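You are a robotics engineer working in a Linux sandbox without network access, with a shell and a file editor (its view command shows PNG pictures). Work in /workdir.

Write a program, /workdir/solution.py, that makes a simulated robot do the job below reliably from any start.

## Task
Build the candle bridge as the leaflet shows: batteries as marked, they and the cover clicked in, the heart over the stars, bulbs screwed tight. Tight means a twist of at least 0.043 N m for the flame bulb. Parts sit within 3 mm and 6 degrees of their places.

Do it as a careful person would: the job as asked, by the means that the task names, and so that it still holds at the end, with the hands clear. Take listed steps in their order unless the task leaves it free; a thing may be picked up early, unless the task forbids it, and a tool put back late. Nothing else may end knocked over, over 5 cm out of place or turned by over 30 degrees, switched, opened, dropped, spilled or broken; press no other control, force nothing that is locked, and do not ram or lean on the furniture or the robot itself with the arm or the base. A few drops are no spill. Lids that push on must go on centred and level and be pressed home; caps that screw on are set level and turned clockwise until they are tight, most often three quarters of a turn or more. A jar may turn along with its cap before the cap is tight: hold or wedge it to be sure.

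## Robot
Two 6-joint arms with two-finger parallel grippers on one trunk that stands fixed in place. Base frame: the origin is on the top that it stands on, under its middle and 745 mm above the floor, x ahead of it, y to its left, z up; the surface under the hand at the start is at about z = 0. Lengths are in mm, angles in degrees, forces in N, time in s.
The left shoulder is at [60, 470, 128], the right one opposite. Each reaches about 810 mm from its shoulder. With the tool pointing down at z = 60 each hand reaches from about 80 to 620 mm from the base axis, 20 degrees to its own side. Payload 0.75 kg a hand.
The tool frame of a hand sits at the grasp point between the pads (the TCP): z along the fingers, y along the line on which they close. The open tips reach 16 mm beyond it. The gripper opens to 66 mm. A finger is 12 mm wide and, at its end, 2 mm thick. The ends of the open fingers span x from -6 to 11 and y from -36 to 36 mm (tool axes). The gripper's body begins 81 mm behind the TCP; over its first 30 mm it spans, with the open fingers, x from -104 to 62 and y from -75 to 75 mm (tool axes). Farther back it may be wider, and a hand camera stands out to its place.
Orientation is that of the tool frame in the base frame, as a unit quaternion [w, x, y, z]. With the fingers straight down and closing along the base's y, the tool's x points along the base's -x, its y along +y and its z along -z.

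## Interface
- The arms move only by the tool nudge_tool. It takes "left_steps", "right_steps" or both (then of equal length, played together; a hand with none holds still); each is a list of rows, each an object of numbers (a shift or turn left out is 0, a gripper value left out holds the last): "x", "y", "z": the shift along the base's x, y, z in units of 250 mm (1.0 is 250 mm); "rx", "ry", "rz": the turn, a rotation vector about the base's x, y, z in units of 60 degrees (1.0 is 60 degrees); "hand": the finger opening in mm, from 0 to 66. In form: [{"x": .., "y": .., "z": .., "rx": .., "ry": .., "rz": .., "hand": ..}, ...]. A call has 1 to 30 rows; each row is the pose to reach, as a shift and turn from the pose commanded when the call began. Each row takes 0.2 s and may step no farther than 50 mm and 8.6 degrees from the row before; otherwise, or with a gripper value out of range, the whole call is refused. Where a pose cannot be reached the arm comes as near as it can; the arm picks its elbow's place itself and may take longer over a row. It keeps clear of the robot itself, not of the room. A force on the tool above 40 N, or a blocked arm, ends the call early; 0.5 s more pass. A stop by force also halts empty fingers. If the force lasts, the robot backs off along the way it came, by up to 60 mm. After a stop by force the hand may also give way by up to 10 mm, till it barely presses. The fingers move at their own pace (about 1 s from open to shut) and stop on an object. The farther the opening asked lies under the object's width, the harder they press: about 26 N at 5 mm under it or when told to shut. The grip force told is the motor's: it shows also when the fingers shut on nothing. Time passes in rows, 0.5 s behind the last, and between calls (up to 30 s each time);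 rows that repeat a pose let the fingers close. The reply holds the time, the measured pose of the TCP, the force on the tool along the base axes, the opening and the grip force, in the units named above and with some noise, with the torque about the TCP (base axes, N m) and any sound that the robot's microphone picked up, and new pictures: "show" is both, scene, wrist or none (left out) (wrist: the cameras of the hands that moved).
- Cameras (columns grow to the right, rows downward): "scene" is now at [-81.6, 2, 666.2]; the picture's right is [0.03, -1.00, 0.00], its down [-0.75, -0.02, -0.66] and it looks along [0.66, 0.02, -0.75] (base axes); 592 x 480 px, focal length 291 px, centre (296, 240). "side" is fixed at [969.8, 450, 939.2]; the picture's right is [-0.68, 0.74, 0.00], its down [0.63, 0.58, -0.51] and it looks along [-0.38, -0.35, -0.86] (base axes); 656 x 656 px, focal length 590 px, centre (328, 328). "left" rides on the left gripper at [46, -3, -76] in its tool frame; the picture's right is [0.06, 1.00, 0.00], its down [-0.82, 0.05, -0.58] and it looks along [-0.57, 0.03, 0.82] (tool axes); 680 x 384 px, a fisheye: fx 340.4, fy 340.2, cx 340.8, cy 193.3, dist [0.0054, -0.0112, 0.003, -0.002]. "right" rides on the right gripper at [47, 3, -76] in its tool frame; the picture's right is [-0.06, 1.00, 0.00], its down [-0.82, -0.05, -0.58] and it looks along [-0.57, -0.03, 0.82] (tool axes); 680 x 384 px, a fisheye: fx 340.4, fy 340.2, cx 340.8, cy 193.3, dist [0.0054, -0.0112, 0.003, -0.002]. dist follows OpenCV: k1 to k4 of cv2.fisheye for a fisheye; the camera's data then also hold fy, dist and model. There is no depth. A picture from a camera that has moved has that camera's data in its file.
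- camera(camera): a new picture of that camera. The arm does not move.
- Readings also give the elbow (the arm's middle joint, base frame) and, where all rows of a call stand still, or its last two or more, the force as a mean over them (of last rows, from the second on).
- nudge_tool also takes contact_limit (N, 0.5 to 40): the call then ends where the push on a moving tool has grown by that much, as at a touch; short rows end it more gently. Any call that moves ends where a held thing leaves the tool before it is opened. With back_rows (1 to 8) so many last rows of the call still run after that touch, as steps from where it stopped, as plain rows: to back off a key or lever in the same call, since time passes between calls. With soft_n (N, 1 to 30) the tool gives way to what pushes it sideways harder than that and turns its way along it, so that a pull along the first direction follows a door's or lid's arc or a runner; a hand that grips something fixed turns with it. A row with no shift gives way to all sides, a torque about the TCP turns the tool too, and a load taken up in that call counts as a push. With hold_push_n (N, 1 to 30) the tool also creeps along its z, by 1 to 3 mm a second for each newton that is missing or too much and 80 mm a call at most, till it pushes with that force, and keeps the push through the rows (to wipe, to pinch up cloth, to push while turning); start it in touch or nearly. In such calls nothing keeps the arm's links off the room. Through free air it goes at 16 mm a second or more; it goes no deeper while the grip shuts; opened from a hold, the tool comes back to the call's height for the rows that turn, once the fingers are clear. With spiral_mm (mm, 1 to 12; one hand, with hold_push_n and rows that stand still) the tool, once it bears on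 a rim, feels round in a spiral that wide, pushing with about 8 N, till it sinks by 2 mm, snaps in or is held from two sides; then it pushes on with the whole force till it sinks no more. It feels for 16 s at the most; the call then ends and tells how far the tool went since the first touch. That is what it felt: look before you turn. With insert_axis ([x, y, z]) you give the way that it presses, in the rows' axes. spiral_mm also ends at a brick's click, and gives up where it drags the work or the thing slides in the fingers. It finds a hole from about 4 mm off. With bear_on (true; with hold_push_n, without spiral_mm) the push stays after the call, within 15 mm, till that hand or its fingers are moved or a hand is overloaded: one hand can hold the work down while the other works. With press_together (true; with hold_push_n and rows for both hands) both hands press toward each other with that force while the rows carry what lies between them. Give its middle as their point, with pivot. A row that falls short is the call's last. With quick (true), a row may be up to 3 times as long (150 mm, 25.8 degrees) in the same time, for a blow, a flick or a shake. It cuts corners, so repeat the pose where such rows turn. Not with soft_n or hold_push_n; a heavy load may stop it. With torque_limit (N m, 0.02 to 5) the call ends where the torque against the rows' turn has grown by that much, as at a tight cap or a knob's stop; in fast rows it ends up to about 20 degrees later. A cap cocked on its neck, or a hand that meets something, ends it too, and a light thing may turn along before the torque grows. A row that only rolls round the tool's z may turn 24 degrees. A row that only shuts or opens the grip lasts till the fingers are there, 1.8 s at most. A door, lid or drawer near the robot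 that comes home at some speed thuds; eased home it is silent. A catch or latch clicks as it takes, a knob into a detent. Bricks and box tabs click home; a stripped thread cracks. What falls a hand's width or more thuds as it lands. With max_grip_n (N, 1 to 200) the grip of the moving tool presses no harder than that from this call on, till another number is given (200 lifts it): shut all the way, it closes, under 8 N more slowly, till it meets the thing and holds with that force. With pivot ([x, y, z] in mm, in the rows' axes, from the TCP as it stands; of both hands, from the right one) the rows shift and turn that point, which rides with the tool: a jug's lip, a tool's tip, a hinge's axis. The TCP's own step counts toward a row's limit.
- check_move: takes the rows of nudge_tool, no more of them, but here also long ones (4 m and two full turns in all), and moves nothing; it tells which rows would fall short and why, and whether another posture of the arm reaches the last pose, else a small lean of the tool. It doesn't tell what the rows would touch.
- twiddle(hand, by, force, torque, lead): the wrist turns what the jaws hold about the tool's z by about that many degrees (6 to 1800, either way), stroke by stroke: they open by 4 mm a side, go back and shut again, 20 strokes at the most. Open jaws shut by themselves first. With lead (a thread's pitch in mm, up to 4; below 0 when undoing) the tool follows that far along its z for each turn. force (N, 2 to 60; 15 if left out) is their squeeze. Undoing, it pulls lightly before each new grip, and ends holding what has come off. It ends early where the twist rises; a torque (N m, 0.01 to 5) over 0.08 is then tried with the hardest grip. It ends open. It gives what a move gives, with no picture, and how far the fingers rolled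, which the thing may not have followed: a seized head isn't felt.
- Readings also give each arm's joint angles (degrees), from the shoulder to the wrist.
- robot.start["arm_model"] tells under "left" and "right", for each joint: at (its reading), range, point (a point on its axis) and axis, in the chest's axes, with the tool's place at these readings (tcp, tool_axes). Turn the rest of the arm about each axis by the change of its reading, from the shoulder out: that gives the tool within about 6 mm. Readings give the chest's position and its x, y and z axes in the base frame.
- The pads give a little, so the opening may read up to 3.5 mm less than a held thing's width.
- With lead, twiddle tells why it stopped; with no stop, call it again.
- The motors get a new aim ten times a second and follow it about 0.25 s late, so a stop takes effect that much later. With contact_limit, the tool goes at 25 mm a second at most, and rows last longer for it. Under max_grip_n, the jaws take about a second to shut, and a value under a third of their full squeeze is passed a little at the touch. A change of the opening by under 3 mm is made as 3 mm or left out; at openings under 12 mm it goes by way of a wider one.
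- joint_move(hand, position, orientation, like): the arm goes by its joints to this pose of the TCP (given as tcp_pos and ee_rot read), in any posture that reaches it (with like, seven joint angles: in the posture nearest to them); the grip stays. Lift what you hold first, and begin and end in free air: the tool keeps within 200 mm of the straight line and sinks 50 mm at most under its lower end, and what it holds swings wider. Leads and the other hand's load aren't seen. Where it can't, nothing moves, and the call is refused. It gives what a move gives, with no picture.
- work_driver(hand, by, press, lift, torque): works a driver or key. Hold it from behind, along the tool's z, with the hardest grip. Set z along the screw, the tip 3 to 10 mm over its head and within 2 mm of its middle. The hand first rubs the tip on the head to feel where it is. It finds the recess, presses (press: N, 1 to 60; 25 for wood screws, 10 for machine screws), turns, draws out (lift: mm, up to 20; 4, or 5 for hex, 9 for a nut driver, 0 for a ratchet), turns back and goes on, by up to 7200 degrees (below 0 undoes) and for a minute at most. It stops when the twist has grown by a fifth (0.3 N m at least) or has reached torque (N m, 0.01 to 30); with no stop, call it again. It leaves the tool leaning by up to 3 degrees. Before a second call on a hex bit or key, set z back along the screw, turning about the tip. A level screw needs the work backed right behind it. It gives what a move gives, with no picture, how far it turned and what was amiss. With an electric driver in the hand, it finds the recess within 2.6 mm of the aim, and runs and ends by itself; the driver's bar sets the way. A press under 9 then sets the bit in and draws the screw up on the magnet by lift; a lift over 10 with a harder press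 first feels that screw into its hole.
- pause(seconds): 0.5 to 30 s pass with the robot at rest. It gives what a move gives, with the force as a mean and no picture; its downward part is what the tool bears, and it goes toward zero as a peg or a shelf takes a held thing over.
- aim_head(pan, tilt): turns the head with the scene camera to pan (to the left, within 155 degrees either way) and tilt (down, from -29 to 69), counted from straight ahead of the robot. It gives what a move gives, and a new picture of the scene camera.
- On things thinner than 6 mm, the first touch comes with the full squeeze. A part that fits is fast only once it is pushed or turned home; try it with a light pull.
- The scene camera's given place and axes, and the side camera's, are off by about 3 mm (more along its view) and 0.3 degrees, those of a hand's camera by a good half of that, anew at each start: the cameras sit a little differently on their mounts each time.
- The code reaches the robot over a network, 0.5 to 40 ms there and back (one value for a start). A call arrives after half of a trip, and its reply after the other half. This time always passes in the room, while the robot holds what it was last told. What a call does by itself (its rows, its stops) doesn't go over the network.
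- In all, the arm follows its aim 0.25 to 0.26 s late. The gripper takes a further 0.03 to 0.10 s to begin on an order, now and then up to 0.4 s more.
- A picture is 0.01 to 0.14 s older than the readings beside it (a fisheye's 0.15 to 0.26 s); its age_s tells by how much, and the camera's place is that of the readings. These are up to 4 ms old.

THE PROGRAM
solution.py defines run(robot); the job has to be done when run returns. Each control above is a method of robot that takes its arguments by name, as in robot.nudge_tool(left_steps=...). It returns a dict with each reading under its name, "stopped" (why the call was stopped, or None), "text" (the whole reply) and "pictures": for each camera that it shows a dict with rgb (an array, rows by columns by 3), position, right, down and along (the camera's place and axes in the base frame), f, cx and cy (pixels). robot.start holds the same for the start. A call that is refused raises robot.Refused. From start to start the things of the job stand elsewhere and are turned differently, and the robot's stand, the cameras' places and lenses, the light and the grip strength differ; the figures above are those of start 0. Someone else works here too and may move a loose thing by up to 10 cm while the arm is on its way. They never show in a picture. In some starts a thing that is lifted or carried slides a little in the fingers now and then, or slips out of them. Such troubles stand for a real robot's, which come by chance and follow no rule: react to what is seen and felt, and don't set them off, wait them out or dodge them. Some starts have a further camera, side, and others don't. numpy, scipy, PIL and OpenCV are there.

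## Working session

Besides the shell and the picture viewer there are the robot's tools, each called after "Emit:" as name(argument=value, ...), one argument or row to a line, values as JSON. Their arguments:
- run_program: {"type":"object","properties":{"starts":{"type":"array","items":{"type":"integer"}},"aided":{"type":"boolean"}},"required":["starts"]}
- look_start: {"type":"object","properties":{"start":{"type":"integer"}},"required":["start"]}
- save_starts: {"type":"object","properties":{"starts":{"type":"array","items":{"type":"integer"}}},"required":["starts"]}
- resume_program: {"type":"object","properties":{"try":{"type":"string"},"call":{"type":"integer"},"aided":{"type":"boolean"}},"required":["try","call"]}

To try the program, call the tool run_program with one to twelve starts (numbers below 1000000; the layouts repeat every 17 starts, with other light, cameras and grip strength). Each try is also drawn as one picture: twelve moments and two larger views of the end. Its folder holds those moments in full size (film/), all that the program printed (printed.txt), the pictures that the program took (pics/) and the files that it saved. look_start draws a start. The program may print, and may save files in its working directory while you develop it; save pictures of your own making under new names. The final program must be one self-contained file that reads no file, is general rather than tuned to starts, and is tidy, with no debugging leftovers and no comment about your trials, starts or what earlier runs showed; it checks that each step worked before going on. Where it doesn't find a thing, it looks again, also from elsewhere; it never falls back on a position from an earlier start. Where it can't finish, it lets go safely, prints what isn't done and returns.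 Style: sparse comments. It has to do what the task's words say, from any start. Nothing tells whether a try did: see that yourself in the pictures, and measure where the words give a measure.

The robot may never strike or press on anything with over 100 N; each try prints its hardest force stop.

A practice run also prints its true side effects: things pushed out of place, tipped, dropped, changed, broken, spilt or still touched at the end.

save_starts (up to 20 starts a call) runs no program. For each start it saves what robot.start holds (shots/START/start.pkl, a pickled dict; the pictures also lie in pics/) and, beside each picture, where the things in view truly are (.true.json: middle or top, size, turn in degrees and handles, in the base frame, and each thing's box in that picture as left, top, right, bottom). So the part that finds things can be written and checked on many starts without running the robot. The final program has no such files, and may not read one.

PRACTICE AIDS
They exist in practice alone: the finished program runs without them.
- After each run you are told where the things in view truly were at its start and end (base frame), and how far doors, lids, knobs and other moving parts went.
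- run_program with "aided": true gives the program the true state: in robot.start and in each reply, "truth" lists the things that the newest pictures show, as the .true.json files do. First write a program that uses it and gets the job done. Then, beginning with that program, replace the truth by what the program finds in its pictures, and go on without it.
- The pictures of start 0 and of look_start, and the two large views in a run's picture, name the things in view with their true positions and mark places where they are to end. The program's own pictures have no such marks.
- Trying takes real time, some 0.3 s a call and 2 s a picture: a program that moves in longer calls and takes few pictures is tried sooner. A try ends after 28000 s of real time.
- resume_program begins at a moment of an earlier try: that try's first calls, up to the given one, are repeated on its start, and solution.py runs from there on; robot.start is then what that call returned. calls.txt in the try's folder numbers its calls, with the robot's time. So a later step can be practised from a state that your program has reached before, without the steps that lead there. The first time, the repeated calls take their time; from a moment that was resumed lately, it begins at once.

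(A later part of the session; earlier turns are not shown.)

Emit:
run_program(
  starts=[111,112,113,114,115,116,117,118,119,120,121,122],
  aided=false,
)

```text
start 111: the program ran to its end; ended at 2551 s after 1428 calls; force stops 0; side effects: none; picture: runs/048_start111/film.png
truly, at the start (base frame, mm): candle plinth middle [502.0, 78.0, 21.0], turned 85.0 degrees; stepped arch middle [464.0, -334.0, 101.0], turned 178.0 degrees; drip ring middle [602.0, 336.0, 10.0], turned 92.0 degrees; candle sleeve middle [599.0, 411.0, 37.0], turned 92.0 degrees; drip ring middle [538.0, 333.0, 10.0], turned 92.0 degrees; candle sleeve middle [535.0, 408.0, 37.0], turned 92.0 degrees; drip ring middle [474.0, 331.0, 10.0], turned 92.0 degrees; candle sleeve middle [471.0, 406.0, 37.0], turned 92.0 degrees; drip ring middle [410.0, 328.0, 10.0], turned 92.0 degrees; candle sleeve middle [407.0, 403.0, 37.0], turned 92.0 degrees; drip ring middle [346.0, 326.0, 10.0], turned 92.0 degrees; candle sleeve middle [343.0, 401.0, 37.0], turned 92.0 degrees; blue battery middle [586.0, -179.0, 17.0], turned 88.0 degrees; blue battery middle [516.0, -176.0, 17.0], turned 88.0 degrees; blue battery middle [446.0, -173.0, 17.0], turned 88.0 degrees; battery cover middle [467.0, -257.0, 15.0], turned 178.0 degrees
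truly, at the end (base frame, mm): candle plinth middle [298.0, 63.0, 21.0], turned 92.0 degrees; stepped arch middle [298.0, 64.0, 121.0], turned 92.0 degrees; drip ring middle [297.0, 64.0, 153.0], turned 12.0 degrees; candle sleeve middle [298.0, 64.0, 183.0], turned 11.0 degrees; drip ring middle [299.0, 4.0, 118.0], turned 12.0 degrees; candle sleeve middle [299.0, 4.0, 148.0], turned 10.0 degrees; drip ring middle [296.0, 124.0, 118.0], turned 19.0 degrees; candle sleeve middle [296.0, 124.0, 148.0], turned 1.0 degrees; drip ring middle [301.0, -56.0, 83.0], turned 12.0 degrees; candle sleeve middle [302.0, -56.0, 113.0], turned -3.0 degrees; drip ring middle [294.0, 184.0, 83.0], turned 110.0 degrees; candle sleeve middle [294.0, 184.0, 113.0], turned 21.0 degrees; blue battery middle [296.0, 124.0, 21.0], turned 92.0 degrees; blue battery middle [298.0, 63.0, 21.0], turned 92.0 degrees; blue battery middle [300.0, 2.0, 21.0], turned 92.0 degrees; battery cover middle [298.0, 63.0, 48.0], turned 92.0 degrees
ring 5: the ring is not where it was
the candle bridge is built

start 112: the program ran to its end; ended at 2467 s after 1387 calls; force stops 0; side effects: none; picture: runs/048_start112/film.png
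truly, at the start (base frame, mm): candle plinth middle [423.0, 65.0, 21.0], turned 83.0 degrees; stepped arch middle [474.0, -346.0, 101.0], turned -178.0 degrees; drip ring middle [614.0, 331.0, 10.0], turned 94.0 degrees; candle sleeve middle [609.0, 406.0, 37.0], turned 94.0 degrees; drip ring middle [551.0, 326.0, 10.0], turned 94.0 degrees; candle sleeve middle [545.0, 401.0, 37.0], turned 94.0 degrees; drip ring middle [487.0, 321.0, 10.0], turned 94.0 degrees; candle sleeve middle [481.0, 396.0, 37.0], turned 94.0 degrees; drip ring middle [423.0, 317.0, 10.0], turned 94.0 degrees; candle sleeve middle [417.0, 391.0, 37.0], turned 94.0 degrees; drip ring middle [359.0, 312.0, 10.0], turned 94.0 degrees; candle sleeve middle [354.0, 387.0, 37.0], turned 94.0 degrees; blue battery middle [585.0, -182.0, 17.0], turned 92.0 degrees; blue battery middle [515.0, -184.0, 17.0], turned 92.0 degrees; blue battery middle [445.0, -187.0, 17.0], turned 92.0 degrees; battery cover middle [471.0, -269.0, 15.0], turned -178.0 degrees
truly, at the end (base frame, mm): candle plinth middle [313.0, 52.0, 21.0], turned 88.0 degrees; stepped arch middle [313.0, 52.0, 121.0], turned 88.0 degrees; drip ring middle [313.0, 53.0, 153.0], turned -33.0 degrees; candle sleeve middle [313.0, 52.0, 183.0], turned 14.0 degrees; drip ring middle [311.0, -7.0, 118.0], turned 13.0 degrees; candle sleeve middle [310.0, -7.0, 148.0], turned 13.0 degrees; drip ring middle [316.0, 112.0, 118.0], turned 67.0 degrees; candle sleeve middle [316.0, 112.0, 148.0], turned 20.0 degrees; drip ring middle [308.0, -67.0, 83.0], turned 4.0 degrees; candle sleeve middle [308.0, -67.0, 113.0], turned 15.0 degrees; drip ring middle [318.0, 172.0, 83.0], turned 21.0 degrees; candle sleeve middle [318.0, 173.0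, 113.0], turned 20.0 degrees; blue battery middle [316.0, 113.0, 21.0], turned 88.0 degrees; blue battery middle [313.0, 52.0, 21.0], turned 87.0 degrees; blue battery middle [311.0, -9.0, 21.0], turned 88.0 degrees; battery cover middle [313.0, 52.0, 48.0], turned 87.0 degrees
the candle bridge is built

start 113: the program ran to its end; ended at 2329 s after 1253 calls; force stops 0; side effects: none; picture: runs/048_start113/film.png
truly, at the start (base frame, mm): candle plinth middle [516.0, 80.0, 21.0], turned 92.0 degrees; stepped arch middle [470.0, -340.0, 101.0], turned -180.0 degrees; drip ring middle [606.0, 336.0, 10.0], turned 92.0 degrees; candle sleeve middle [604.0, 411.0, 37.0], turned 92.0 degrees; drip ring middle [542.0, 334.0, 10.0], turned 92.0 degrees; candle sleeve middle [540.0, 409.0, 37.0], turned 92.0 degrees; drip ring middle [478.0, 332.0, 10.0], turned 92.0 degrees; candle sleeve middle [476.0, 407.0, 37.0], turned 92.0 degrees; drip ring middle [414.0, 330.0, 10.0], turned 92.0 degrees; candle sleeve middle [412.0, 405.0, 37.0], turned 92.0 degrees; drip ring middle [350.0, 328.0, 10.0], turned 92.0 degrees; candle sleeve middle [348.0, 403.0, 37.0], turned 92.0 degrees; blue battery middle [586.0, -180.0, 17.0], turned 90.0 degrees; blue battery middle [516.0, -180.0, 17.0], turned 90.0 degrees; blue battery middle [446.0, -180.0, 17.0], turned 90.0 degrees; battery cover middle [470.0, -263.0, 15.0], turned -180.0 degrees
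truly, at the end (base frame, mm): candle plinth middle [318.0, 64.0, 21.0], turned 91.0 degrees; stepped arch middle [271.0, -55.0, 81.0], turned -76.0 degrees; drip ring middle [243.0, -64.0, 94.0], turned -131.0 degrees; candle sleeve middle [217.0, -72.0, 107.0], turned -117.0 degrees; drip ring middle [259.0, 3.0, 86.0], turned -161.0 degrees; candle sleeve middle [233.0, -5.0, 98.0], turned -120.0 degrees; drip ring middle [287.0, -113.0, 72.0], turned -117.0 degrees; candle sleeve middle [262.0, -121.0, 85.0], turned -138.0 degrees; drip ring middle [275.0, 71.0, 77.0], turned -152.0 degrees; candle sleeve middle [249.0, 62.0, 90.0], turned -133.0 degrees; drip ring middle [332.0, -161.0, 50.0], turned -118.0 degrees; candle sleeve middle [307.0, -169.0, 63.0], turned -115.0 degrees; blue battery middle [317.0, 125.0, 21.0], turned 91.0 degrees; blue battery middle [318.0, 64.0, 21.0], turned 91.0 degrees; blue battery middle [319.0, 3.0, 21.0], turned 91.0 degrees; battery cover middle [318.0, 64.0, 48.0], turned 91.0 degrees
arch: the arch slipped out
tightening bulb 2: the bulb came out of its socket
tightening bulb 2: the plinth is not where it was
tightening bulb 2: the plinth is not where it was
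tightening bulb 2: the plinth is not in sight
tightening bulb 2: the plinth is not where it was
tightening bulb 2: the plinth is not where it was
tightening bulb 2: the plinth is not in sight
tightening bulb 2: the plinth is not where it was
tightening bulb 2: the plinth is not where it was
tightening bulb 2: the plinth is not in sight
not done: tightening bulb 2 and all steps after it

start 114: the program ran to its end; ended at 675 s after 338 calls; force stops 0; side effects: none; picture: runs/048_start114/film.png
truly, at the start (base frame, mm): candle plinth middle [462.0, 80.0, 21.0], turned 83.0 degrees; stepped arch middle [488.0, -335.0, 101.0], turned 178.0 degrees; drip ring middle [596.0, 325.0, 10.0], turned 89.0 degrees; candle sleeve middle [598.0, 400.0, 37.0], turned 89.0 degrees; drip ring middle [532.0, 326.0, 10.0], turned 89.0 degrees; candle sleeve middle [534.0, 401.0, 37.0], turned 89.0 degrees; drip ring middle [468.0, 327.0, 10.0], turned 89.0 degrees; candle sleeve middle [470.0, 402.0, 37.0], turned 89.0 degrees; drip ring middle [404.0, 329.0, 10.0], turned 89.0 degrees; candle sleeve middle [406.0, 404.0, 37.0], turned 89.0 degrees; drip ring middle [340.0, 330.0, 10.0], turned 89.0 degrees; candle sleeve middle [342.0, 405.0, 37.0], turned 89.0 degrees; blue battery middle [609.0, -179.0, 17.0], turned 88.0 degrees; blue battery middle [539.0, -177.0, 17.0], turned 88.0 degrees; blue battery middle [469.0, -175.0, 17.0], turned 88.0 degrees; battery cover middle [490.0, -259.0, 15.0], turned 178.0 degrees
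truly, at the end (base frame, mm): candle plinth middle [328.0, 77.0, 21.0], turned 91.0 degrees; stepped arch middle [490.0, -304.0, 97.0], turned 178.0 degrees; drip ring middle [596.0, 325.0, 10.0], turned 89.0 degrees; candle sleeve middle [598.0, 400.0, 37.0], turned 89.0 degrees; drip ring middle [532.0, 326.0, 10.0], turned 89.0 degrees; candle sleeve middle [534.0, 401.0, 37.0], turned 89.0 degrees; drip ring middle [468.0, 327.0, 10.0], turned 89.0 degrees; candle sleeve middle [470.0, 402.0, 37.0], turned 89.0 degrees; drip ring middle [404.0, 329.0, 10.0], turned 89.0 degrees; candle sleeve middle [406.0, 404.0, 37.0], turned 89.0 degrees; drip ring middle [340.0, 330.0, 10.0], turned 89.0 degrees; candle sleeve middle [342.0, 405.0, 37.0], turned 89.0 degrees; blue battery middle [327.0, 138.0, 22.0], turned 90.0 degrees; blue battery middle [328.0, 77.0, 21.0], turned 90.0 degrees; blue battery middle [328.0, 16.0, 21.0], turned 91.0 degrees; battery cover middle [490.0, -259.0, 15.0], turned 178.0 degrees
cover: the cover is not where it was
cover: the cover is not where it was
cover: the cover is not where it was
cover: the cover is not where it was
cover: the cover is not where it was
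cover: the cover is not where it was
cover: the cover is not where it was
cover: the cover lies where no hand gets at it
cover: the cover lies where no hand gets at it
cover: the cover lies where no hand gets at it
not done: cover and all steps after it

start 115: the program ran to its end; ended at 1694 s after 978 calls; force stops 0; side effects: none; picture: runs/048_start115/film.png
truly, at the start (base frame, mm): candle plinth middle [470.0, 70.0, 21.0], turned 90.0 degrees; stepped arch middle [493.0, -326.0, 101.0], turned -180.0 degrees; drip ring middle [614.0, 314.0, 10.0], turned 91.0 degrees; candle sleeve middle [612.0, 389.0, 37.0], turned 91.0 degrees; drip ring middle [550.0, 313.0, 10.0], turned 91.0 degrees; candle sleeve middle [548.0, 388.0, 37.0], turned 91.0 degrees; drip ring middle [486.0, 311.0, 10.0], turned 91.0 degrees; candle sleeve middle [484.0, 386.0, 37.0], turned 91.0 degrees; drip ring middle [422.0, 309.0, 10.0], turned 91.0 degrees; candle sleeve middle [420.0, 384.0, 37.0], turned 91.0 degrees; drip ring middle [358.0, 308.0, 10.0], turned 91.0 degrees; candle sleeve middle [356.0, 383.0, 37.0], turned 91.0 degrees; blue battery middle [608.0, -165.0, 17.0], turned 90.0 degrees; blue battery middle [538.0, -166.0, 17.0], turned 90.0 degrees; blue battery middle [468.0, -166.0, 17.0], turned 90.0 degrees; battery cover middle [492.0, -249.0, 15.0], turned -180.0 degrees
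truly, at the end (base frame, mm): candle plinth middle [453.0, -374.0, 52.0], turned 85.0 degrees; stepped arch middle [553.0, -383.0, 33.0], turned 84.0 degrees; drip ring middle [591.0, -387.0, 25.0], turned 99.0 degrees; candle sleeve middle [621.0, -389.0, 20.0], turned 90.0 degrees; drip ring middle [562.0, -444.0, 27.0], turned 156.0 degrees; candle sleeve middle [601.0, -448.0, 20.0], turned -93.0 degrees; drip ring middle [564.0, -324.0, 34.0], turned 111.0 degrees; candle sleeve middle [633.0, -330.0, 21.0], turned 97.0 degrees; drip ring middle [514.0, -500.0, 32.0], turned 131.0 degrees; candle sleeve middle [543.0, -503.0, 27.0], turned 101.0 degrees; drip ring middle [531.0, -261.0, 44.0], turned 109.0 degrees; candle sleeve middle [561.0, -264.0, 39.0], turned 159.0 degrees; blue battery middle [459.0, -313.0, 55.0], turned 85.0 degrees; blue battery middle [453.0, -374.0, 52.0], turned 85.0 degrees; blue battery middle [447.0, -435.0, 49.0], turned 85.0 degrees; battery cover middle [479.0, -376.0, 48.0], turned 85.0 degrees
plinth: the plinth is not where it was
tightening bulb 1: the bulb came out of its socket
tightening bulb 1: the plinth is not where it was
tightening bulb 1: the plinth is not where it was
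tightening bulb 1: the bulb slipped out
tightening bulb 1: the bulb is not where it was
tightening bulb 1: the bulb lies where no hand gets at it
tightening bulb 1: the plinth is not in sight
tightening bulb 1: the bulb lies where no hand gets at it
tightening bulb 1: the bulb lies where no hand gets at it
tightening bulb 1: the plinth is not in sight
not done: tightening bulb 1 and all steps after it

start 116: the program ran to its end; ended at 2451 s after 1399 calls; force stops 0; side effects: none; picture: runs/048_start116/film.png
truly, at the start (base frame, mm): candle plinth middle [436.0, 61.0, 21.0], turned 106.0 degrees; stepped arch middle [482.0, -353.0, 101.0], turned 177.0 degrees; drip ring middle [593.0, 313.0, 10.0], turned 88.0 degrees; candle sleeve middle [595.0, 388.0, 37.0], turned 88.0 degrees; drip ring middle [529.0, 316.0, 10.0], turned 88.0 degrees; candle sleeve middle [531.0, 391.0, 37.0], turned 88.0 degrees; drip ring middle [465.0, 318.0, 10.0], turned 88.0 degrees; candle sleeve middle [467.0, 393.0, 37.0], turned 88.0 degrees; drip ring middle [401.0, 320.0, 10.0], turned 88.0 degrees; candle sleeve middle [403.0, 395.0, 37.0], turned 88.0 degrees; drip ring middle [337.0, 322.0, 10.0], turned 88.0 degrees; candle sleeve middle [339.0, 397.0, 37.0], turned 88.0 degrees; blue battery middle [607.0, -200.0, 17.0], turned 87.0 degrees; blue battery middle [537.0, -196.0, 17.0], turned 87.0 degrees; blue battery middle [468.0, -192.0, 17.0], turned 87.0 degrees; battery cover middle [487.0, -276.0, 15.0], turned 177.0 degrees
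truly, at the end (base frame, mm): candle plinth middle [338.0, 56.0, 21.0], turned 89.0 degrees; stepped arch middle [338.0, 56.0, 121.0], turned 89.0 degrees; drip ring middle [337.0, 56.0, 153.0], turned 20.0 degrees; candle sleeve middle [337.0, 56.0, 183.0], turned 16.0 degrees; drip ring middle [336.0, -3.0, 118.0], turned 12.0 degrees; candle sleeve middle [336.0, -3.0, 148.0], turned 20.0 degrees; drip ring middle [340.0, 116.0, 118.0], turned 21.0 degrees; candle sleeve middle [339.0, 116.0, 148.0], turned 21.0 degrees; drip ring middle [335.0, -63.0, 83.0], turned 5.0 degrees; candle sleeve middle [334.0, -64.0, 113.0], turned 17.0 degrees; drip ring middle [341.0, 177.0, 83.0], turned 20.0 degrees; candle sleeve middle [341.0, 177.0, 113.0], turned 21.0 degrees; blue battery middle [339.0, 117.0, 21.0], turned 89.0 degrees; blue battery middle [338.0, 56.0, 21.0], turned 89.0 degrees; blue battery middle [336.0, -5.0, 21.0], turned 89.0 degrees; battery cover middle [338.0, 56.0, 48.0], turned 89.0 degrees
the candle bridge is built

start 117: the program ran to its end; ended at 2433 s after 1398 calls; force stops 0; side effects: none; picture: runs/048_start117/film.png
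truly, at the start (base frame, mm): candle plinth middle [484.0, 75.0, 21.0], turned 85.0 degrees; stepped arch middle [475.0, -346.0, 101.0], turned 180.0 degrees; drip ring middle [598.0, 320.0, 10.0], turned 90.0 degrees; candle sleeve middle [598.0, 395.0, 37.0], turned 90.0 degrees; drip ring middle [534.0, 320.0, 10.0], turned 90.0 degrees; candle sleeve middle [534.0, 395.0, 37.0], turned 90.0 degrees; drip ring middle [470.0, 320.0, 10.0], turned 90.0 degrees; candle sleeve middle [470.0, 395.0, 37.0], turned 90.0 degrees; drip ring middle [406.0, 320.0, 10.0], turned 90.0 degrees; candle sleeve middle [406.0, 395.0, 37.0], turned 90.0 degrees; drip ring middle [342.0, 320.0, 10.0], turned 90.0 degrees; candle sleeve middle [342.0, 395.0, 37.0], turned 90.0 degrees; blue battery middle [592.0, -187.0, 17.0], turned 90.0 degrees; blue battery middle [522.0, -186.0, 17.0], turned 90.0 degrees; blue battery middle [452.0, -186.0, 17.0], turned 90.0 degrees; battery cover middle [475.0, -269.0, 15.0], turned 180.0 degrees
truly, at the end (base frame, mm): candle plinth middle [328.0, 64.0, 21.0], turned 90.0 degrees; stepped arch middle [328.0, 65.0, 121.0], turned 90.0 degrees; drip ring middle [328.0, 65.0, 153.0], turned 20.0 degrees; candle sleeve middle [327.0, 65.0, 183.0], turned 19.0 degrees; drip ring middle [327.0, 5.0, 118.0], turned 26.0 degrees; candle sleeve middle [327.0, 5.0, 148.0], turned 11.0 degrees; drip ring middle [329.0, 124.0, 118.0], turned 20.0 degrees; candle sleeve middle [328.0, 125.0, 148.0], turned 22.0 degrees; drip ring middle [327.0, -55.0, 83.0], turned 12.0 degrees; candle sleeve middle [327.0, -55.0, 113.0], turned 14.0 degrees; drip ring middle [328.0, 185.0, 83.0], turned 21.0 degrees; candle sleeve middle [328.0, 185.0, 113.0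], turned 17.0 degrees; blue battery middle [328.0, 125.0, 21.0], turned 90.0 degrees; blue battery middle [328.0, 64.0, 21.0], turned 90.0 degrees; blue battery middle [328.0, 3.0, 21.0], turned 89.0 degrees; battery cover middle [328.0, 64.0, 48.0], turned 90.0 degrees
the candle bridge is built

start 118: the program ran to its end; ended at 2481 s after 1424 calls; force stops 0; side effects: none; picture: runs/048_start118/film.png
truly, at the start (base frame, mm): candle plinth middle [445.0, 60.0, 21.0], turned 103.0 degrees; stepped arch middle [473.0, -342.0, 101.0], turned -179.0 degrees; drip ring middle [596.0, 313.0, 10.0], turned 91.0 degrees; candle sleeve middle [595.0, 388.0, 37.0], turned 91.0 degrees; drip ring middle [532.0, 312.0, 10.0], turned 91.0 degrees; candle sleeve middle [531.0, 387.0, 37.0], turned 91.0 degrees; drip ring middle [468.0, 312.0, 10.0], turned 91.0 degrees; candle sleeve middle [467.0, 387.0, 37.0], turned 91.0 degrees; drip ring middle [404.0, 311.0, 10.0], turned 91.0 degrees; candle sleeve middle [403.0, 386.0, 37.0], turned 91.0 degrees; drip ring middle [340.0, 310.0, 10.0], turned 91.0 degrees; candle sleeve middle [339.0, 385.0, 37.0], turned 91.0 degrees; blue battery middle [587.0, -181.0, 17.0], turned 91.0 degrees; blue battery middle [517.0, -182.0, 17.0], turned 91.0 degrees; blue battery middle [447.0, -183.0, 17.0], turned 91.0 degrees; battery cover middle [472.0, -265.0, 15.0], turned -179.0 degrees
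truly, at the end (base frame, mm): candle plinth middle [305.0, 54.0, 21.0], turned 91.0 degrees; stepped arch middle [305.0, 54.0, 121.0], turned 91.0 degrees; drip ring middle [304.0, 55.0, 153.0], turned 44.0 degrees; candle sleeve middle [304.0, 55.0, 183.0], turned 8.0 degrees; drip ring middle [306.0, -5.0, 118.0], turned 60.0 degrees; candle sleeve middle [306.0, -5.0, 148.0], turned 19.0 degrees; drip ring middle [304.0, 114.0, 118.0], turned -41.0 degrees; candle sleeve middle [303.0, 114.0, 148.0], turned 19.0 degrees; drip ring middle [307.0, -65.0, 83.0], turned 42.0 degrees; candle sleeve middle [307.0, -65.0, 113.0], turned 14.0 degrees; drip ring middle [302.0, 175.0, 83.0], turned -39.0 degrees; candle sleeve middle [302.0, 175.0, 113.0], turned 20.0 degrees; blue battery middle [303.0, 115.0, 21.0], turned 91.0 degrees; blue battery middle [305.0, 54.0, 21.0], turned 91.0 degrees; blue battery middle [306.0, -7.0, 21.0], turned 92.0 degrees; battery cover middle [305.0, 54.0, 48.0], turned 91.0 degrees
the candle bridge is built

start 119: the program ran to its end; ended at 2483 s after 1405 calls; force stops 0; side effects: none; picture: runs/048_start119/film.png
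truly, at the start (base frame, mm): candle plinth middle [472.0, 70.0, 21.0], turned 94.0 degrees; stepped arch middle [475.0, -346.0, 101.0], turned -179.0 degrees; drip ring middle [590.0, 308.0, 10.0], turned 90.0 degrees; candle sleeve middle [590.0, 383.0, 37.0], turned 90.0 degrees; drip ring middle [526.0, 308.0, 10.0], turned 90.0 degrees; candle sleeve middle [526.0, 383.0, 37.0], turned 90.0 degrees; drip ring middle [462.0, 309.0, 10.0], turned 90.0 degrees; candle sleeve middle [462.0, 384.0, 37.0], turned 90.0 degrees; drip ring middle [398.0, 309.0, 10.0], turned 90.0 degrees; candle sleeve middle [398.0, 384.0, 37.0], turned 90.0 degrees; drip ring middle [334.0, 309.0, 10.0], turned 90.0 degrees; candle sleeve middle [334.0, 384.0, 37.0], turned 90.0 degrees; blue battery middle [589.0, -185.0, 17.0], turned 91.0 degrees; blue battery middle [519.0, -185.0, 17.0], turned 91.0 degrees; blue battery middle [449.0, -186.0, 17.0], turned 91.0 degrees; battery cover middle [474.0, -269.0, 15.0], turned -179.0 degrees
truly, at the end (base frame, mm): candle plinth middle [328.0, 49.0, 21.0], turned 85.0 degrees; stepped arch middle [328.0, 49.0, 121.0], turned 85.0 degrees; drip ring middle [328.0, 49.0, 153.0], turned 23.0 degrees; candle sleeve middle [328.0, 49.0, 183.0], turned 25.0 degrees; drip ring middle [323.0, -10.0, 118.0], turned 14.0 degrees; candle sleeve middle [322.0, -10.0, 148.0], turned 17.0 degrees; drip ring middle [333.0, 109.0, 118.0], turned 22.0 degrees; candle sleeve middle [333.0, 109.0, 148.0], turned 19.0 degrees; drip ring middle [317.0, -70.0, 83.0], turned 5.0 degrees; candle sleeve middle [317.0, -71.0, 113.0], turned 13.0 degrees; drip ring middle [339.0, 169.0, 83.0], turned 21.0 degrees; candle sleeve middle [338.0, 169.0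, 113.0], turned 22.0 degrees; blue battery middle [333.0, 109.0, 21.0], turned 85.0 degrees; blue battery middle [328.0, 49.0, 21.0], turned 85.0 degrees; blue battery middle [322.0, -12.0, 21.0], turned 85.0 degrees; battery cover middle [328.0, 49.0, 48.0], turned 85.0 degrees
the candle bridge is built

start 120: the program ran to its end; ended at 2608 s after 1524 calls; force stops 0; side effects: none; picture: runs/048_start120/film.png
truly, at the start (base frame, mm): candle plinth middle [429.0, 76.0, 21.0], turned 103.0 degrees; stepped arch middle [487.0, -345.0, 101.0], turned -178.0 degrees; drip ring middle [598.0, 320.0, 10.0], turned 90.0 degrees; candle sleeve middle [598.0, 395.0, 37.0], turned 90.0 degrees; drip ring middle [534.0, 320.0, 10.0], turned 90.0 degrees; candle sleeve middle [534.0, 395.0, 37.0], turned 90.0 degrees; drip ring middle [470.0, 320.0, 10.0], turned 90.0 degrees; candle sleeve middle [470.0, 395.0, 37.0], turned 90.0 degrees; drip ring middle [406.0, 320.0, 10.0], turned 90.0 degrees; candle sleeve middle [406.0, 395.0, 37.0], turned 90.0 degrees; drip ring middle [342.0, 320.0, 10.0], turned 90.0 degrees; candle sleeve middle [342.0, 395.0, 37.0], turned 90.0 degrees; blue battery middle [597.0, -180.0, 17.0], turned 92.0 degrees; blue battery middle [527.0, -183.0, 17.0], turned 92.0 degrees; blue battery middle [457.0, -186.0, 17.0], turned 92.0 degrees; battery cover middle [484.0, -268.0, 15.0], turned -178.0 degrees
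truly, at the end (base frame, mm): candle plinth middle [332.0, 51.0, 21.0], turned 90.0 degrees; stepped arch middle [331.0, 52.0, 121.0], turned 90.0 degrees; drip ring middle [331.0, 52.0, 153.0], turned 22.0 degrees; candle sleeve middle [332.0, 51.0, 183.0], turned 18.0 degrees; drip ring middle [331.0, -8.0, 118.0], turned 29.0 degrees; candle sleeve middle [331.0, -8.0, 148.0], turned 10.0 degrees; drip ring middle [332.0, 112.0, 118.0], turned 21.0 degrees; candle sleeve middle [331.0, 112.0, 148.0], turned 16.0 degrees; drip ring middle [332.0, -68.0, 83.0], turned 14.0 degrees; candle sleeve middle [331.0, -68.0, 113.0], turned 14.0 degrees; drip ring middle [332.0, 172.0, 83.0], turned 19.0 degrees; candle sleeve middle [331.0, 172.0, 113.0], turned 21.0 degrees; blue battery middle [332.0, 112.0, 21.0], turned 90.0 degrees; blue battery middle [332.0, 51.0, 21.0], turned 90.0 degrees; blue battery middle [332.0, -10.0, 21.0], turned 90.0 degrees; battery cover middle [332.0, 51.0, 48.0], turned 90.0 degrees
tightening bulb 1: the bulb rolled out of the fingers
the candle bridge is built

start 121: the program ran to its end; ended at 2439 s after 1411 calls; force stops 0; side effects: none; picture: runs/048_start121/film.png
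truly, at the start (base frame, mm): candle plinth middle [479.0, 62.0, 21.0], turned 93.0 degrees; stepped arch middle [478.0, -337.0, 101.0], turned -180.0 degrees; drip ring middle [598.0, 320.0, 10.0], turned 90.0 degrees; candle sleeve middle [598.0, 395.0, 37.0], turned 90.0 degrees; drip ring middle [534.0, 320.0, 10.0], turned 90.0 degrees; candle sleeve middle [534.0, 395.0, 37.0], turned 90.0 degrees; drip ring middle [470.0, 320.0, 10.0], turned 90.0 degrees; candle sleeve middle [470.0, 395.0, 37.0], turned 90.0 degrees; drip ring middle [406.0, 320.0, 10.0], turned 90.0 degrees; candle sleeve middle [406.0, 395.0, 37.0], turned 90.0 degrees; drip ring middle [342.0, 320.0, 10.0], turned 90.0 degrees; candle sleeve middle [342.0, 395.0, 37.0], turned 90.0 degrees; blue battery middle [594.0, -177.0, 17.0], turned 90.0 degrees; blue battery middle [524.0, -177.0, 17.0], turned 90.0 degrees; blue battery middle [454.0, -177.0, 17.0], turned 90.0 degrees; battery cover middle [478.0, -260.0, 15.0], turned -180.0 degrees
truly, at the end (base frame, mm): candle plinth middle [325.0, 52.0, 21.0], turned 89.0 degrees; stepped arch middle [325.0, 52.0, 121.0], turned 88.0 degrees; drip ring middle [326.0, 53.0, 153.0], turned -70.0 degrees; candle sleeve middle [326.0, 52.0, 183.0], turned 20.0 degrees; drip ring middle [323.0, -7.0, 118.0], turned 11.0 degrees; candle sleeve middle [324.0, -8.0, 148.0], turned 11.0 degrees; drip ring middle [327.0, 112.0, 118.0], turned 21.0 degrees; candle sleeve middle [327.0, 112.0, 148.0], turned 21.0 degrees; drip ring middle [321.0, -67.0, 83.0], turned 11.0 degrees; candle sleeve middle [321.0, -67.0, 113.0], turned 9.0 degrees; drip ring middle [329.0, 172.0, 83.0], turned 19.0 degrees; candle sleeve middle [329.0, 172.0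, 113.0], turned 17.0 degrees; blue battery middle [327.0, 113.0, 21.0], turned 89.0 degrees; blue battery middle [325.0, 52.0, 21.0], turned 89.0 degrees; blue battery middle [324.0, -9.0, 21.0], turned 89.0 degrees; battery cover middle [325.0, 52.0, 48.0], turned 88.0 degrees
ring 3: the ring is not where it was
the candle bridge is built

start 122: the program ran to its end; ended at 2495 s after 1441 calls; force stops 0; side effects: none; picture: runs/048_start122/film.png
truly, at the start (base frame, mm): candle plinth middle [484.0, 70.0, 21.0], turned 92.0 degrees; stepped arch middle [477.0, -339.0, 101.0], turned -178.0 degrees; drip ring middle [613.0, 328.0, 10.0], turned 91.0 degrees; candle sleeve middle [611.0, 403.0, 37.0], turned 91.0 degrees; drip ring middle [549.0, 327.0, 10.0], turned 91.0 degrees; candle sleeve middle [547.0, 402.0, 37.0], turned 91.0 degrees; drip ring middle [485.0, 326.0, 10.0], turned 91.0 degrees; candle sleeve middle [483.0, 400.0, 37.0], turned 91.0 degrees; drip ring middle [421.0, 324.0, 10.0], turned 91.0 degrees; candle sleeve middle [419.0, 399.0, 37.0], turned 91.0 degrees; drip ring middle [357.0, 323.0, 10.0], turned 91.0 degrees; candle sleeve middle [355.0, 398.0, 37.0], turned 91.0 degrees; blue battery middle [587.0, -174.0, 17.0], turned 92.0 degrees; blue battery middle [517.0, -177.0, 17.0], turned 92.0 degrees; blue battery middle [447.0, -180.0, 17.0], turned 92.0 degrees; battery cover middle [474.0, -262.0, 15.0], turned -178.0 degrees
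truly, at the end (base frame, mm): candle plinth middle [319.0, 51.0, 21.0], turned 86.0 degrees; stepped arch middle [318.0, 52.0, 121.0], turned 86.0 degrees; drip ring middle [319.0, 52.0, 153.0], turned 20.0 degrees; candle sleeve middle [318.0, 51.0, 183.0], turned 23.0 degrees; drip ring middle [315.0, -8.0, 118.0], turned 21.0 degrees; candle sleeve middle [315.0, -8.0, 148.0], turned 28.0 degrees; drip ring middle [322.0, 112.0, 118.0], turned 19.0 degrees; candle sleeve middle [321.0, 111.0, 148.0], turned 20.0 degrees; drip ring middle [311.0, -67.0, 83.0], turned 4.0 degrees; candle sleeve middle [310.0, -68.0, 113.0], turned 14.0 degrees; drip ring middle [326.0, 171.0, 83.0], turned 21.0 degrees; candle sleeve middle [326.0, 172.0, 113.0], turned 13.0 degrees; blue battery middle [322.0, 112.0, 21.0], turned 87.0 degrees; blue battery middle [319.0, 51.0, 21.0], turned 87.0 degrees; blue battery middle [315.0, -10.0, 21.0], turned 87.0 degrees; battery cover middle [319.0, 51.0, 48.0], turned 86.0 degrees
the candle bridge is built
```

```bash
cd /workdir; for s in 113 114 115; do ls runs/048_start$s/pics | grep png | sort -n | tail -32 | tr '\n' ' '; echo; tail -3 runs/048_start$s/calls.txt; done
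```

```text
1212_right.png 1232_right.png 1236_right.png 1238_right.png 1240_right.png 1243_right.png 1248_right.png 1250_right.png 1256_scene.png 1257_scene.png 1258_scene.png 1259_scene.png 1262_right.png 1265_right.png 1267_right.png 1271_right.png 1273_right.png 1275_right.png 1280_scene.png 1281_scene.png 1282_scene.png 1283_scene.png 1286_right.png 1289_right.png 1291_right.png 1294_right.png 1296_right.png 1298_right.png 1303_scene.png 1304_scene.png 1305_scene.png 1306_scene.png 
1251 2323.3 s nudge_tool
1252 2327.8 s nudge_tool
1253 2329.4 s nudge_tool
284_right.png 287_right.png 289_right.png 291_right.png 293_right.png 300_right.png 302_right.png 304_right.png 306_right.png 308_right.png 311_right.png 313_right.png 315_right.png 321_scene.png 323_right.png 325_right.png 327_right.png 329_right.png 331_right.png 336_right.png 343_right.png 345_right.png 348_right.png 350_right.png 352_right.png 354_right.png 357_right.png 365_right.png 367_right.png 373_scene.png 375_right.png 377_right.png 
336 670.1 s nudge_tool
337 672.1 s nudge_tool
338 675.1 s nudge_tool
964_right.png 976_right.png 978_right.png 980_right.png 982_right.png 984_right.png 986_right.png 988_right.png 990_right.png 992_right.png 994_right.png 996_right.png 998_right.png 1000_right.png 1002_right.png 1006_right.png 1008_right.png 1010_right.png 1012_right.png 1014_right.png 1016_right.png 1018_right.png 1020_right.png 1022_right.png 1028_scene.png 1029_scene.png 1030_scene.png 1031_scene.png 1038_scene.png 1039_scene.png 1040_scene.png 1041_scene.png 
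976 1691.2 s aim_head
977 1692.9 s joint_move
978 1693.7 s joint_move
```

View /workdir/runs/048_start114/film.png

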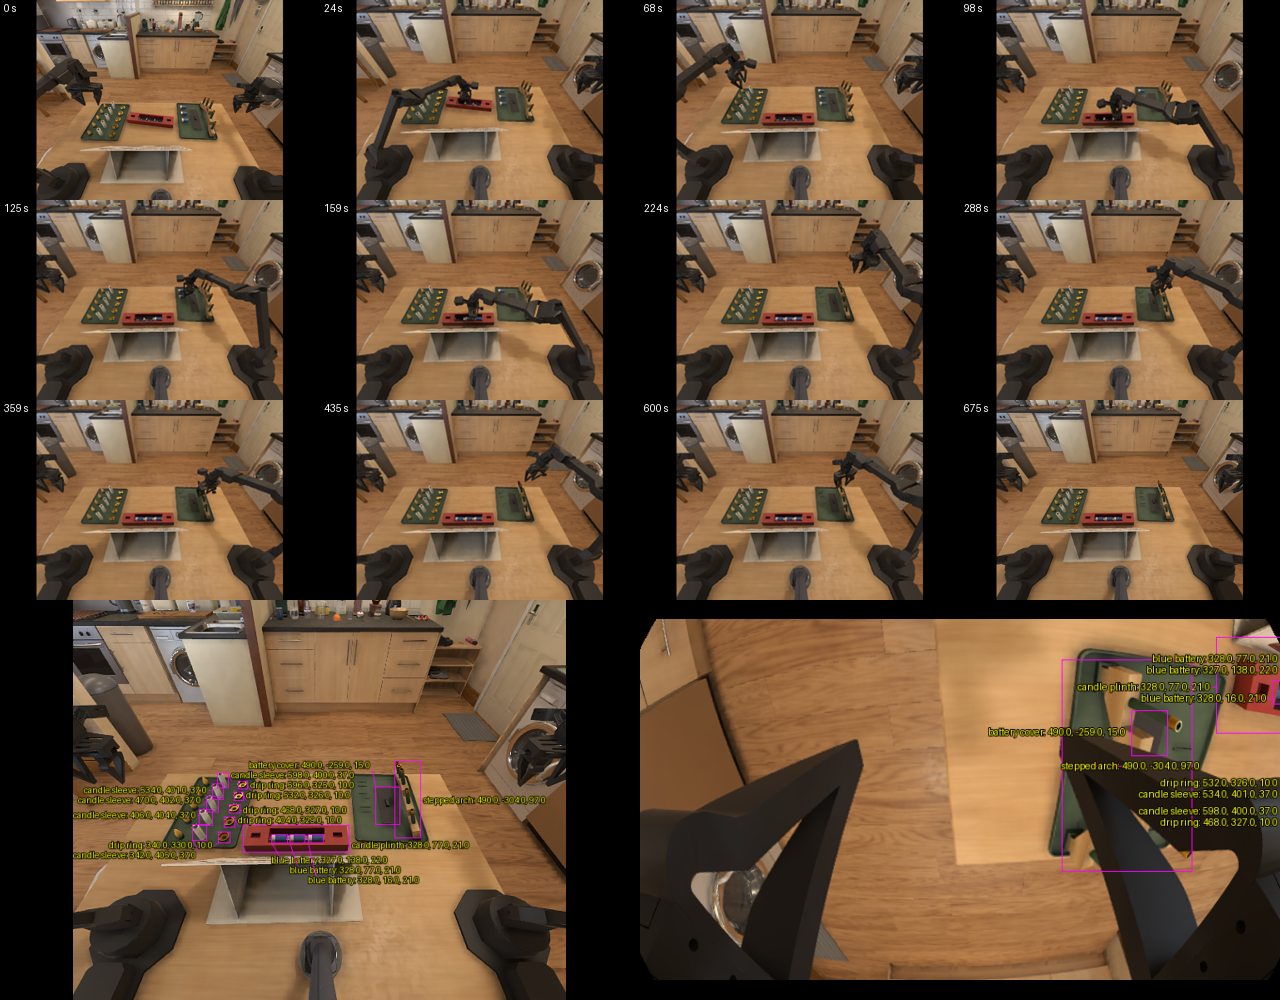

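View /workdir/runs/048_start115/film.png

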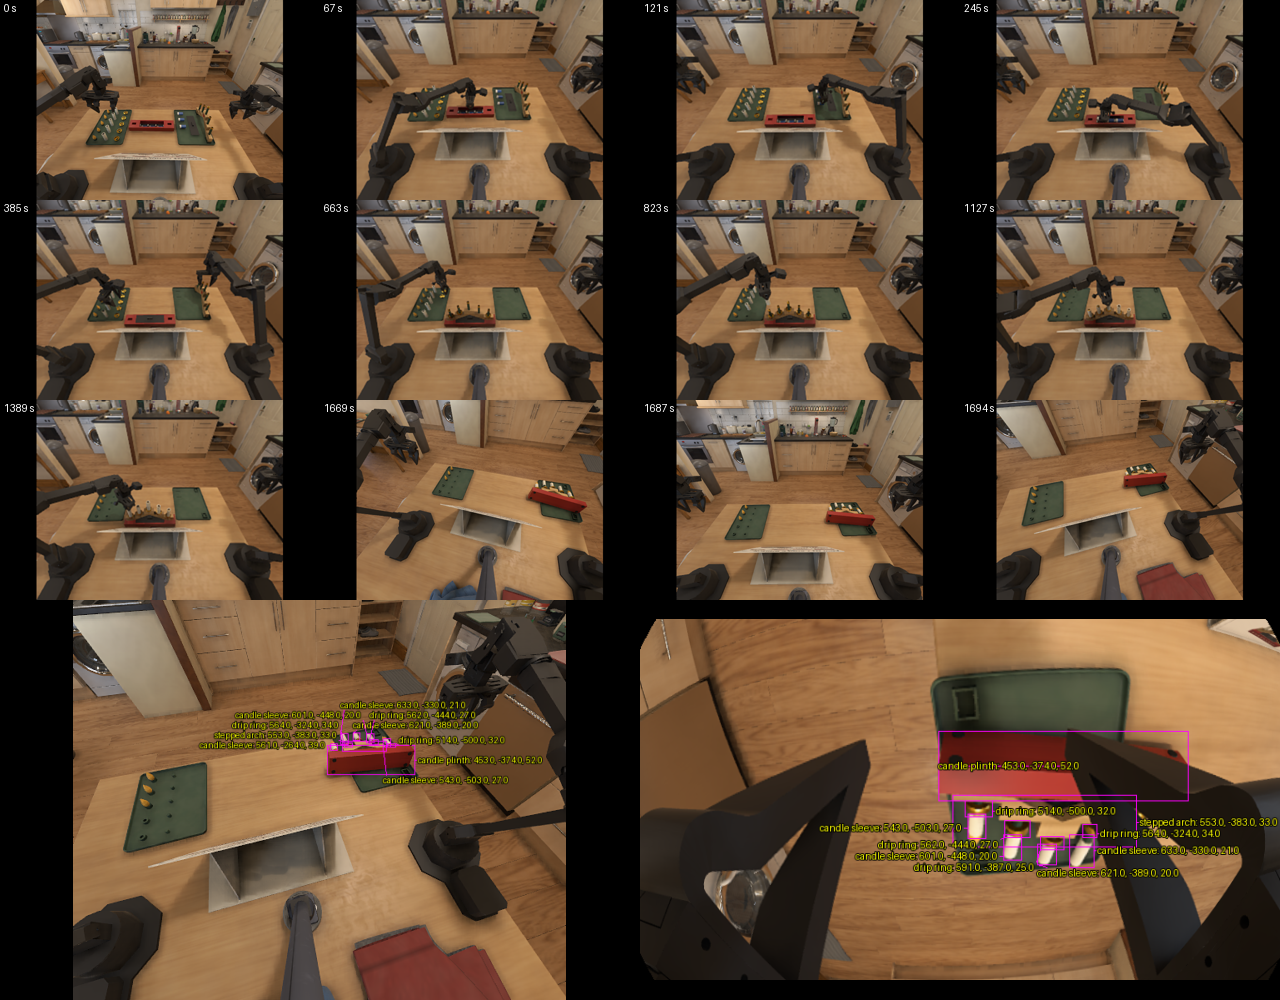

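```bash
cd /workdir; ls runs/048_start115/pics | grep png | sort -n | awk -F_ '$1>860 && $1<980' | tr '\n' ' '; echo; ls runs/048_start113/pics | grep png | sort -n | awk -F_ '$1>1130 && $1<1260' | tr '\n' ' '; echo;  ls runs/048_start114/pics | grep png | sort -n | awk -F_ '$1>40 && $1<200' | tr '\n' ' '; cat dev/mont.py; ls runs/048_start114/film; sed -n 875,945p runs/048_start115/calls.txt | tr '\n' ';'
```

```text
867_left.png 887_left.png 889_left.png 900_left.png 903_left.png 905_left.png 928_left.png 932_right.png 937_right.png 947_right.png 951_right.png 955_right.png 957_right.png 960_right.png 962_right.png 964_right.png 976_right.png 978_right.png 
1132_left.png 1161_left.png 1163_left.png 1172_left.png 1177_left.png 1179_left.png 1202_left.png 1207_right.png 1212_right.png 1232_right.png 1236_right.png 1238_right.png 1240_right.png 1243_right.png 1248_right.png 1250_right.png 1256_scene.png 1257_scene.png 1258_scene.png 1259_scene.png 
045_left.png 051_right.png 053_right.png 065_right.png 068_right.png 082_right.png 086_right.png 088_right.png 102_right.png 104_right.png 118_right.png 121_right.png 123_right.png 150_right.png 152_right.png 162_right.png 167_right.png 172_right.png 174_right.png 176_right.png 178_right.png 180_right.png 183_right.png 185_right.png 187_right.png 191_right.png 193_right.png 197_right.png 199_right.png import sys,cv2,numpy as np
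# usage: mont.py out cols scale files...
out,cols,sc=sys.argv[1],int(sys.argv[2]),float(sys.argv[3])
ims=[]
for f in sys.argv[4:]:
    crop=None
    if ':' in f: f,c=f.split(':'); crop=[int(v) for v in c.split(',')]
    im=cv2.imread(f)
    if crop: im=im[crop[1]:crop[3],crop[0]:crop[2]]
    im=cv2.resize(im,None,fx=sc,fy=sc,interpolation=cv2.INTER_CUBIC if sc>1 else cv2.INTER_AREA)
    cv2.putText(im,f.split('/')[-1][:-4],(3,12),0,0.45,(0,255,0),1)
    ims.append(im)
H=max(i.shape[0] for i in ims);W=max(i.shape[1] for i in ims)
ims=[cv2.copyMakeBorder(i,0,H-i.shape[0],0,W-i.shape[1],0) for i in ims]
while len(ims)%cols: ims.append(ims[0]*0)
cv2.imwrite(out,np.vstack([np.hstack(ims[i:i+cols]) for i in range(0,len(ims),cols)]))
00_0s.png
01_24s.png
02_68s.png
03_98s.png
04_125s.png
05_159s.png
06_224s.png
07_288s.png
08_359s.png
09_435s.png
10_600s.png
11_675s.png
875 1492.8 s nudge_tool;876 1494.3 s nudge_tool;877 1497.0 s nudge_tool;878 1499.3 s nudge_tool;879 1501.6 s nudge_tool;880 1504.7 s nudge_tool;881 1507.0 s nudge_tool;882 1508.3 s nudge_tool;883 1509.1 s joint_move;884 1509.1 s camera;885 1510.8 s joint_move;886 1511.6 s joint_move;887 1513.5 s nudge_tool;888 1513.5 s camera;889 1518.5 s nudge_tool;890 1523.1 s nudge_tool;891 1525.0 s nudge_tool;892 1525.0 s camera;893 1527.8 s nudge_tool;894 1527.8 s camera;895 1529.5 s joint_move;896 1530.2 s joint_move;897 1530.2 s camera;898 1531.9 s nudge_tool;899 1531.9 s camera;900 1534.4 s nudge_tool;901 1534.4 s camera;902 1536.1 s joint_move;903 1536.8 s joint_move;904 1541.4 s nudge_tool;905 1542.2 s joint_move;906 1542.9 s joint_move;907 1544.8 s nudge_tool;908 1545.5 s joint_move;909 1548.1 s nudge_tool;910 1550.7 s nudge_tool;911 1552.2 s nudge_tool;912 1552.2 s camera;913 1560.3 s nudge_tool;914 1560.3 s camera;915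 1563.1 s nudge_tool;916 1563.1 s camera;917 1564.7 s nudge_tool;918 1564.7 s camera;919 1566.8 s nudge_tool;920 1566.8 s camera;921 1569.5 s nudge_tool;922 1569.5 s camera;923 1576.4 s nudge_tool;924 1576.5 s camera;925 1580.3 s nudge_tool;926 1580.3 s camera;927 1588.4 s nudge_tool;928 1588.5 s camera;929 1591.0 s nudge_tool;930 1591.0 s camera;931 1595.5 s nudge_tool;932 1595.5 s camera;933 1599.3 s nudge_tool;934 1599.3 s camera;935 1603.0 s nudge_tool;936 1603.0 s camera;937 1612.4 s nudge_tool;938 1612.4 s camera;939 1617.0 s nudge_tool;940 1624.1 s nudge_tool;941 1624.1 s camera;942 1626.0 s nudge_tool;943 1626.0 s camera;944 1631.0 s nudge_tool;945 1631.0 s camera;
```

```bash
cd /workdir; P=runs/048_start115/pics; Q=runs/048_start113/pics; python3 dev/mont.py tmp/a.png 3 .8 $P/928_left.png $P/932_right.png $P/937_right.png $P/947_right.png $P/951_right.png $P/955_right.png $Q/1202_left.png $Q/1207_right.png $Q/1212_right.png $Q/1232_right.png $Q/1236_right.png $Q/1238_right.png;  P=runs/048_start114/pics; python3 dev/mont.py tmp/b.png 3 .8 $P/051_right.png $P/053_right.png $P/082_right.png $P/086_right.png $P/088_right.png $P/118_right.png $P/121_right.png $P/123_right.png $P/150_right.png $P/162_right.png $P/167_right.png $P/172_right.png; sed -n 855,876p runs/048_start115/calls.txt | tr '\n' ';'
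```

```text
855 1447.5 s nudge_tool;856 1448.8 s nudge_tool;857 1449.6 s joint_move;858 1450.9 s nudge_tool;859 1451.6 s joint_move;860 1453.5 s nudge_tool;861 1455.5 s nudge_tool;862 1457.4 s nudge_tool;863 1463.0 s nudge_tool;864 1464.6 s nudge_tool;865 1464.6 s camera;866 1472.3 s nudge_tool;867 1476.7 s nudge_tool;868 1478.6 s nudge_tool;869 1478.6 s camera;870 1481.2 s nudge_tool;871 1482.5 s nudge_tool;872 1484.9 s nudge_tool;873 1489.6 s nudge_tool;874 1489.6 s camera;875 1492.8 s nudge_tool;876 1494.3 s nudge_tool;
```

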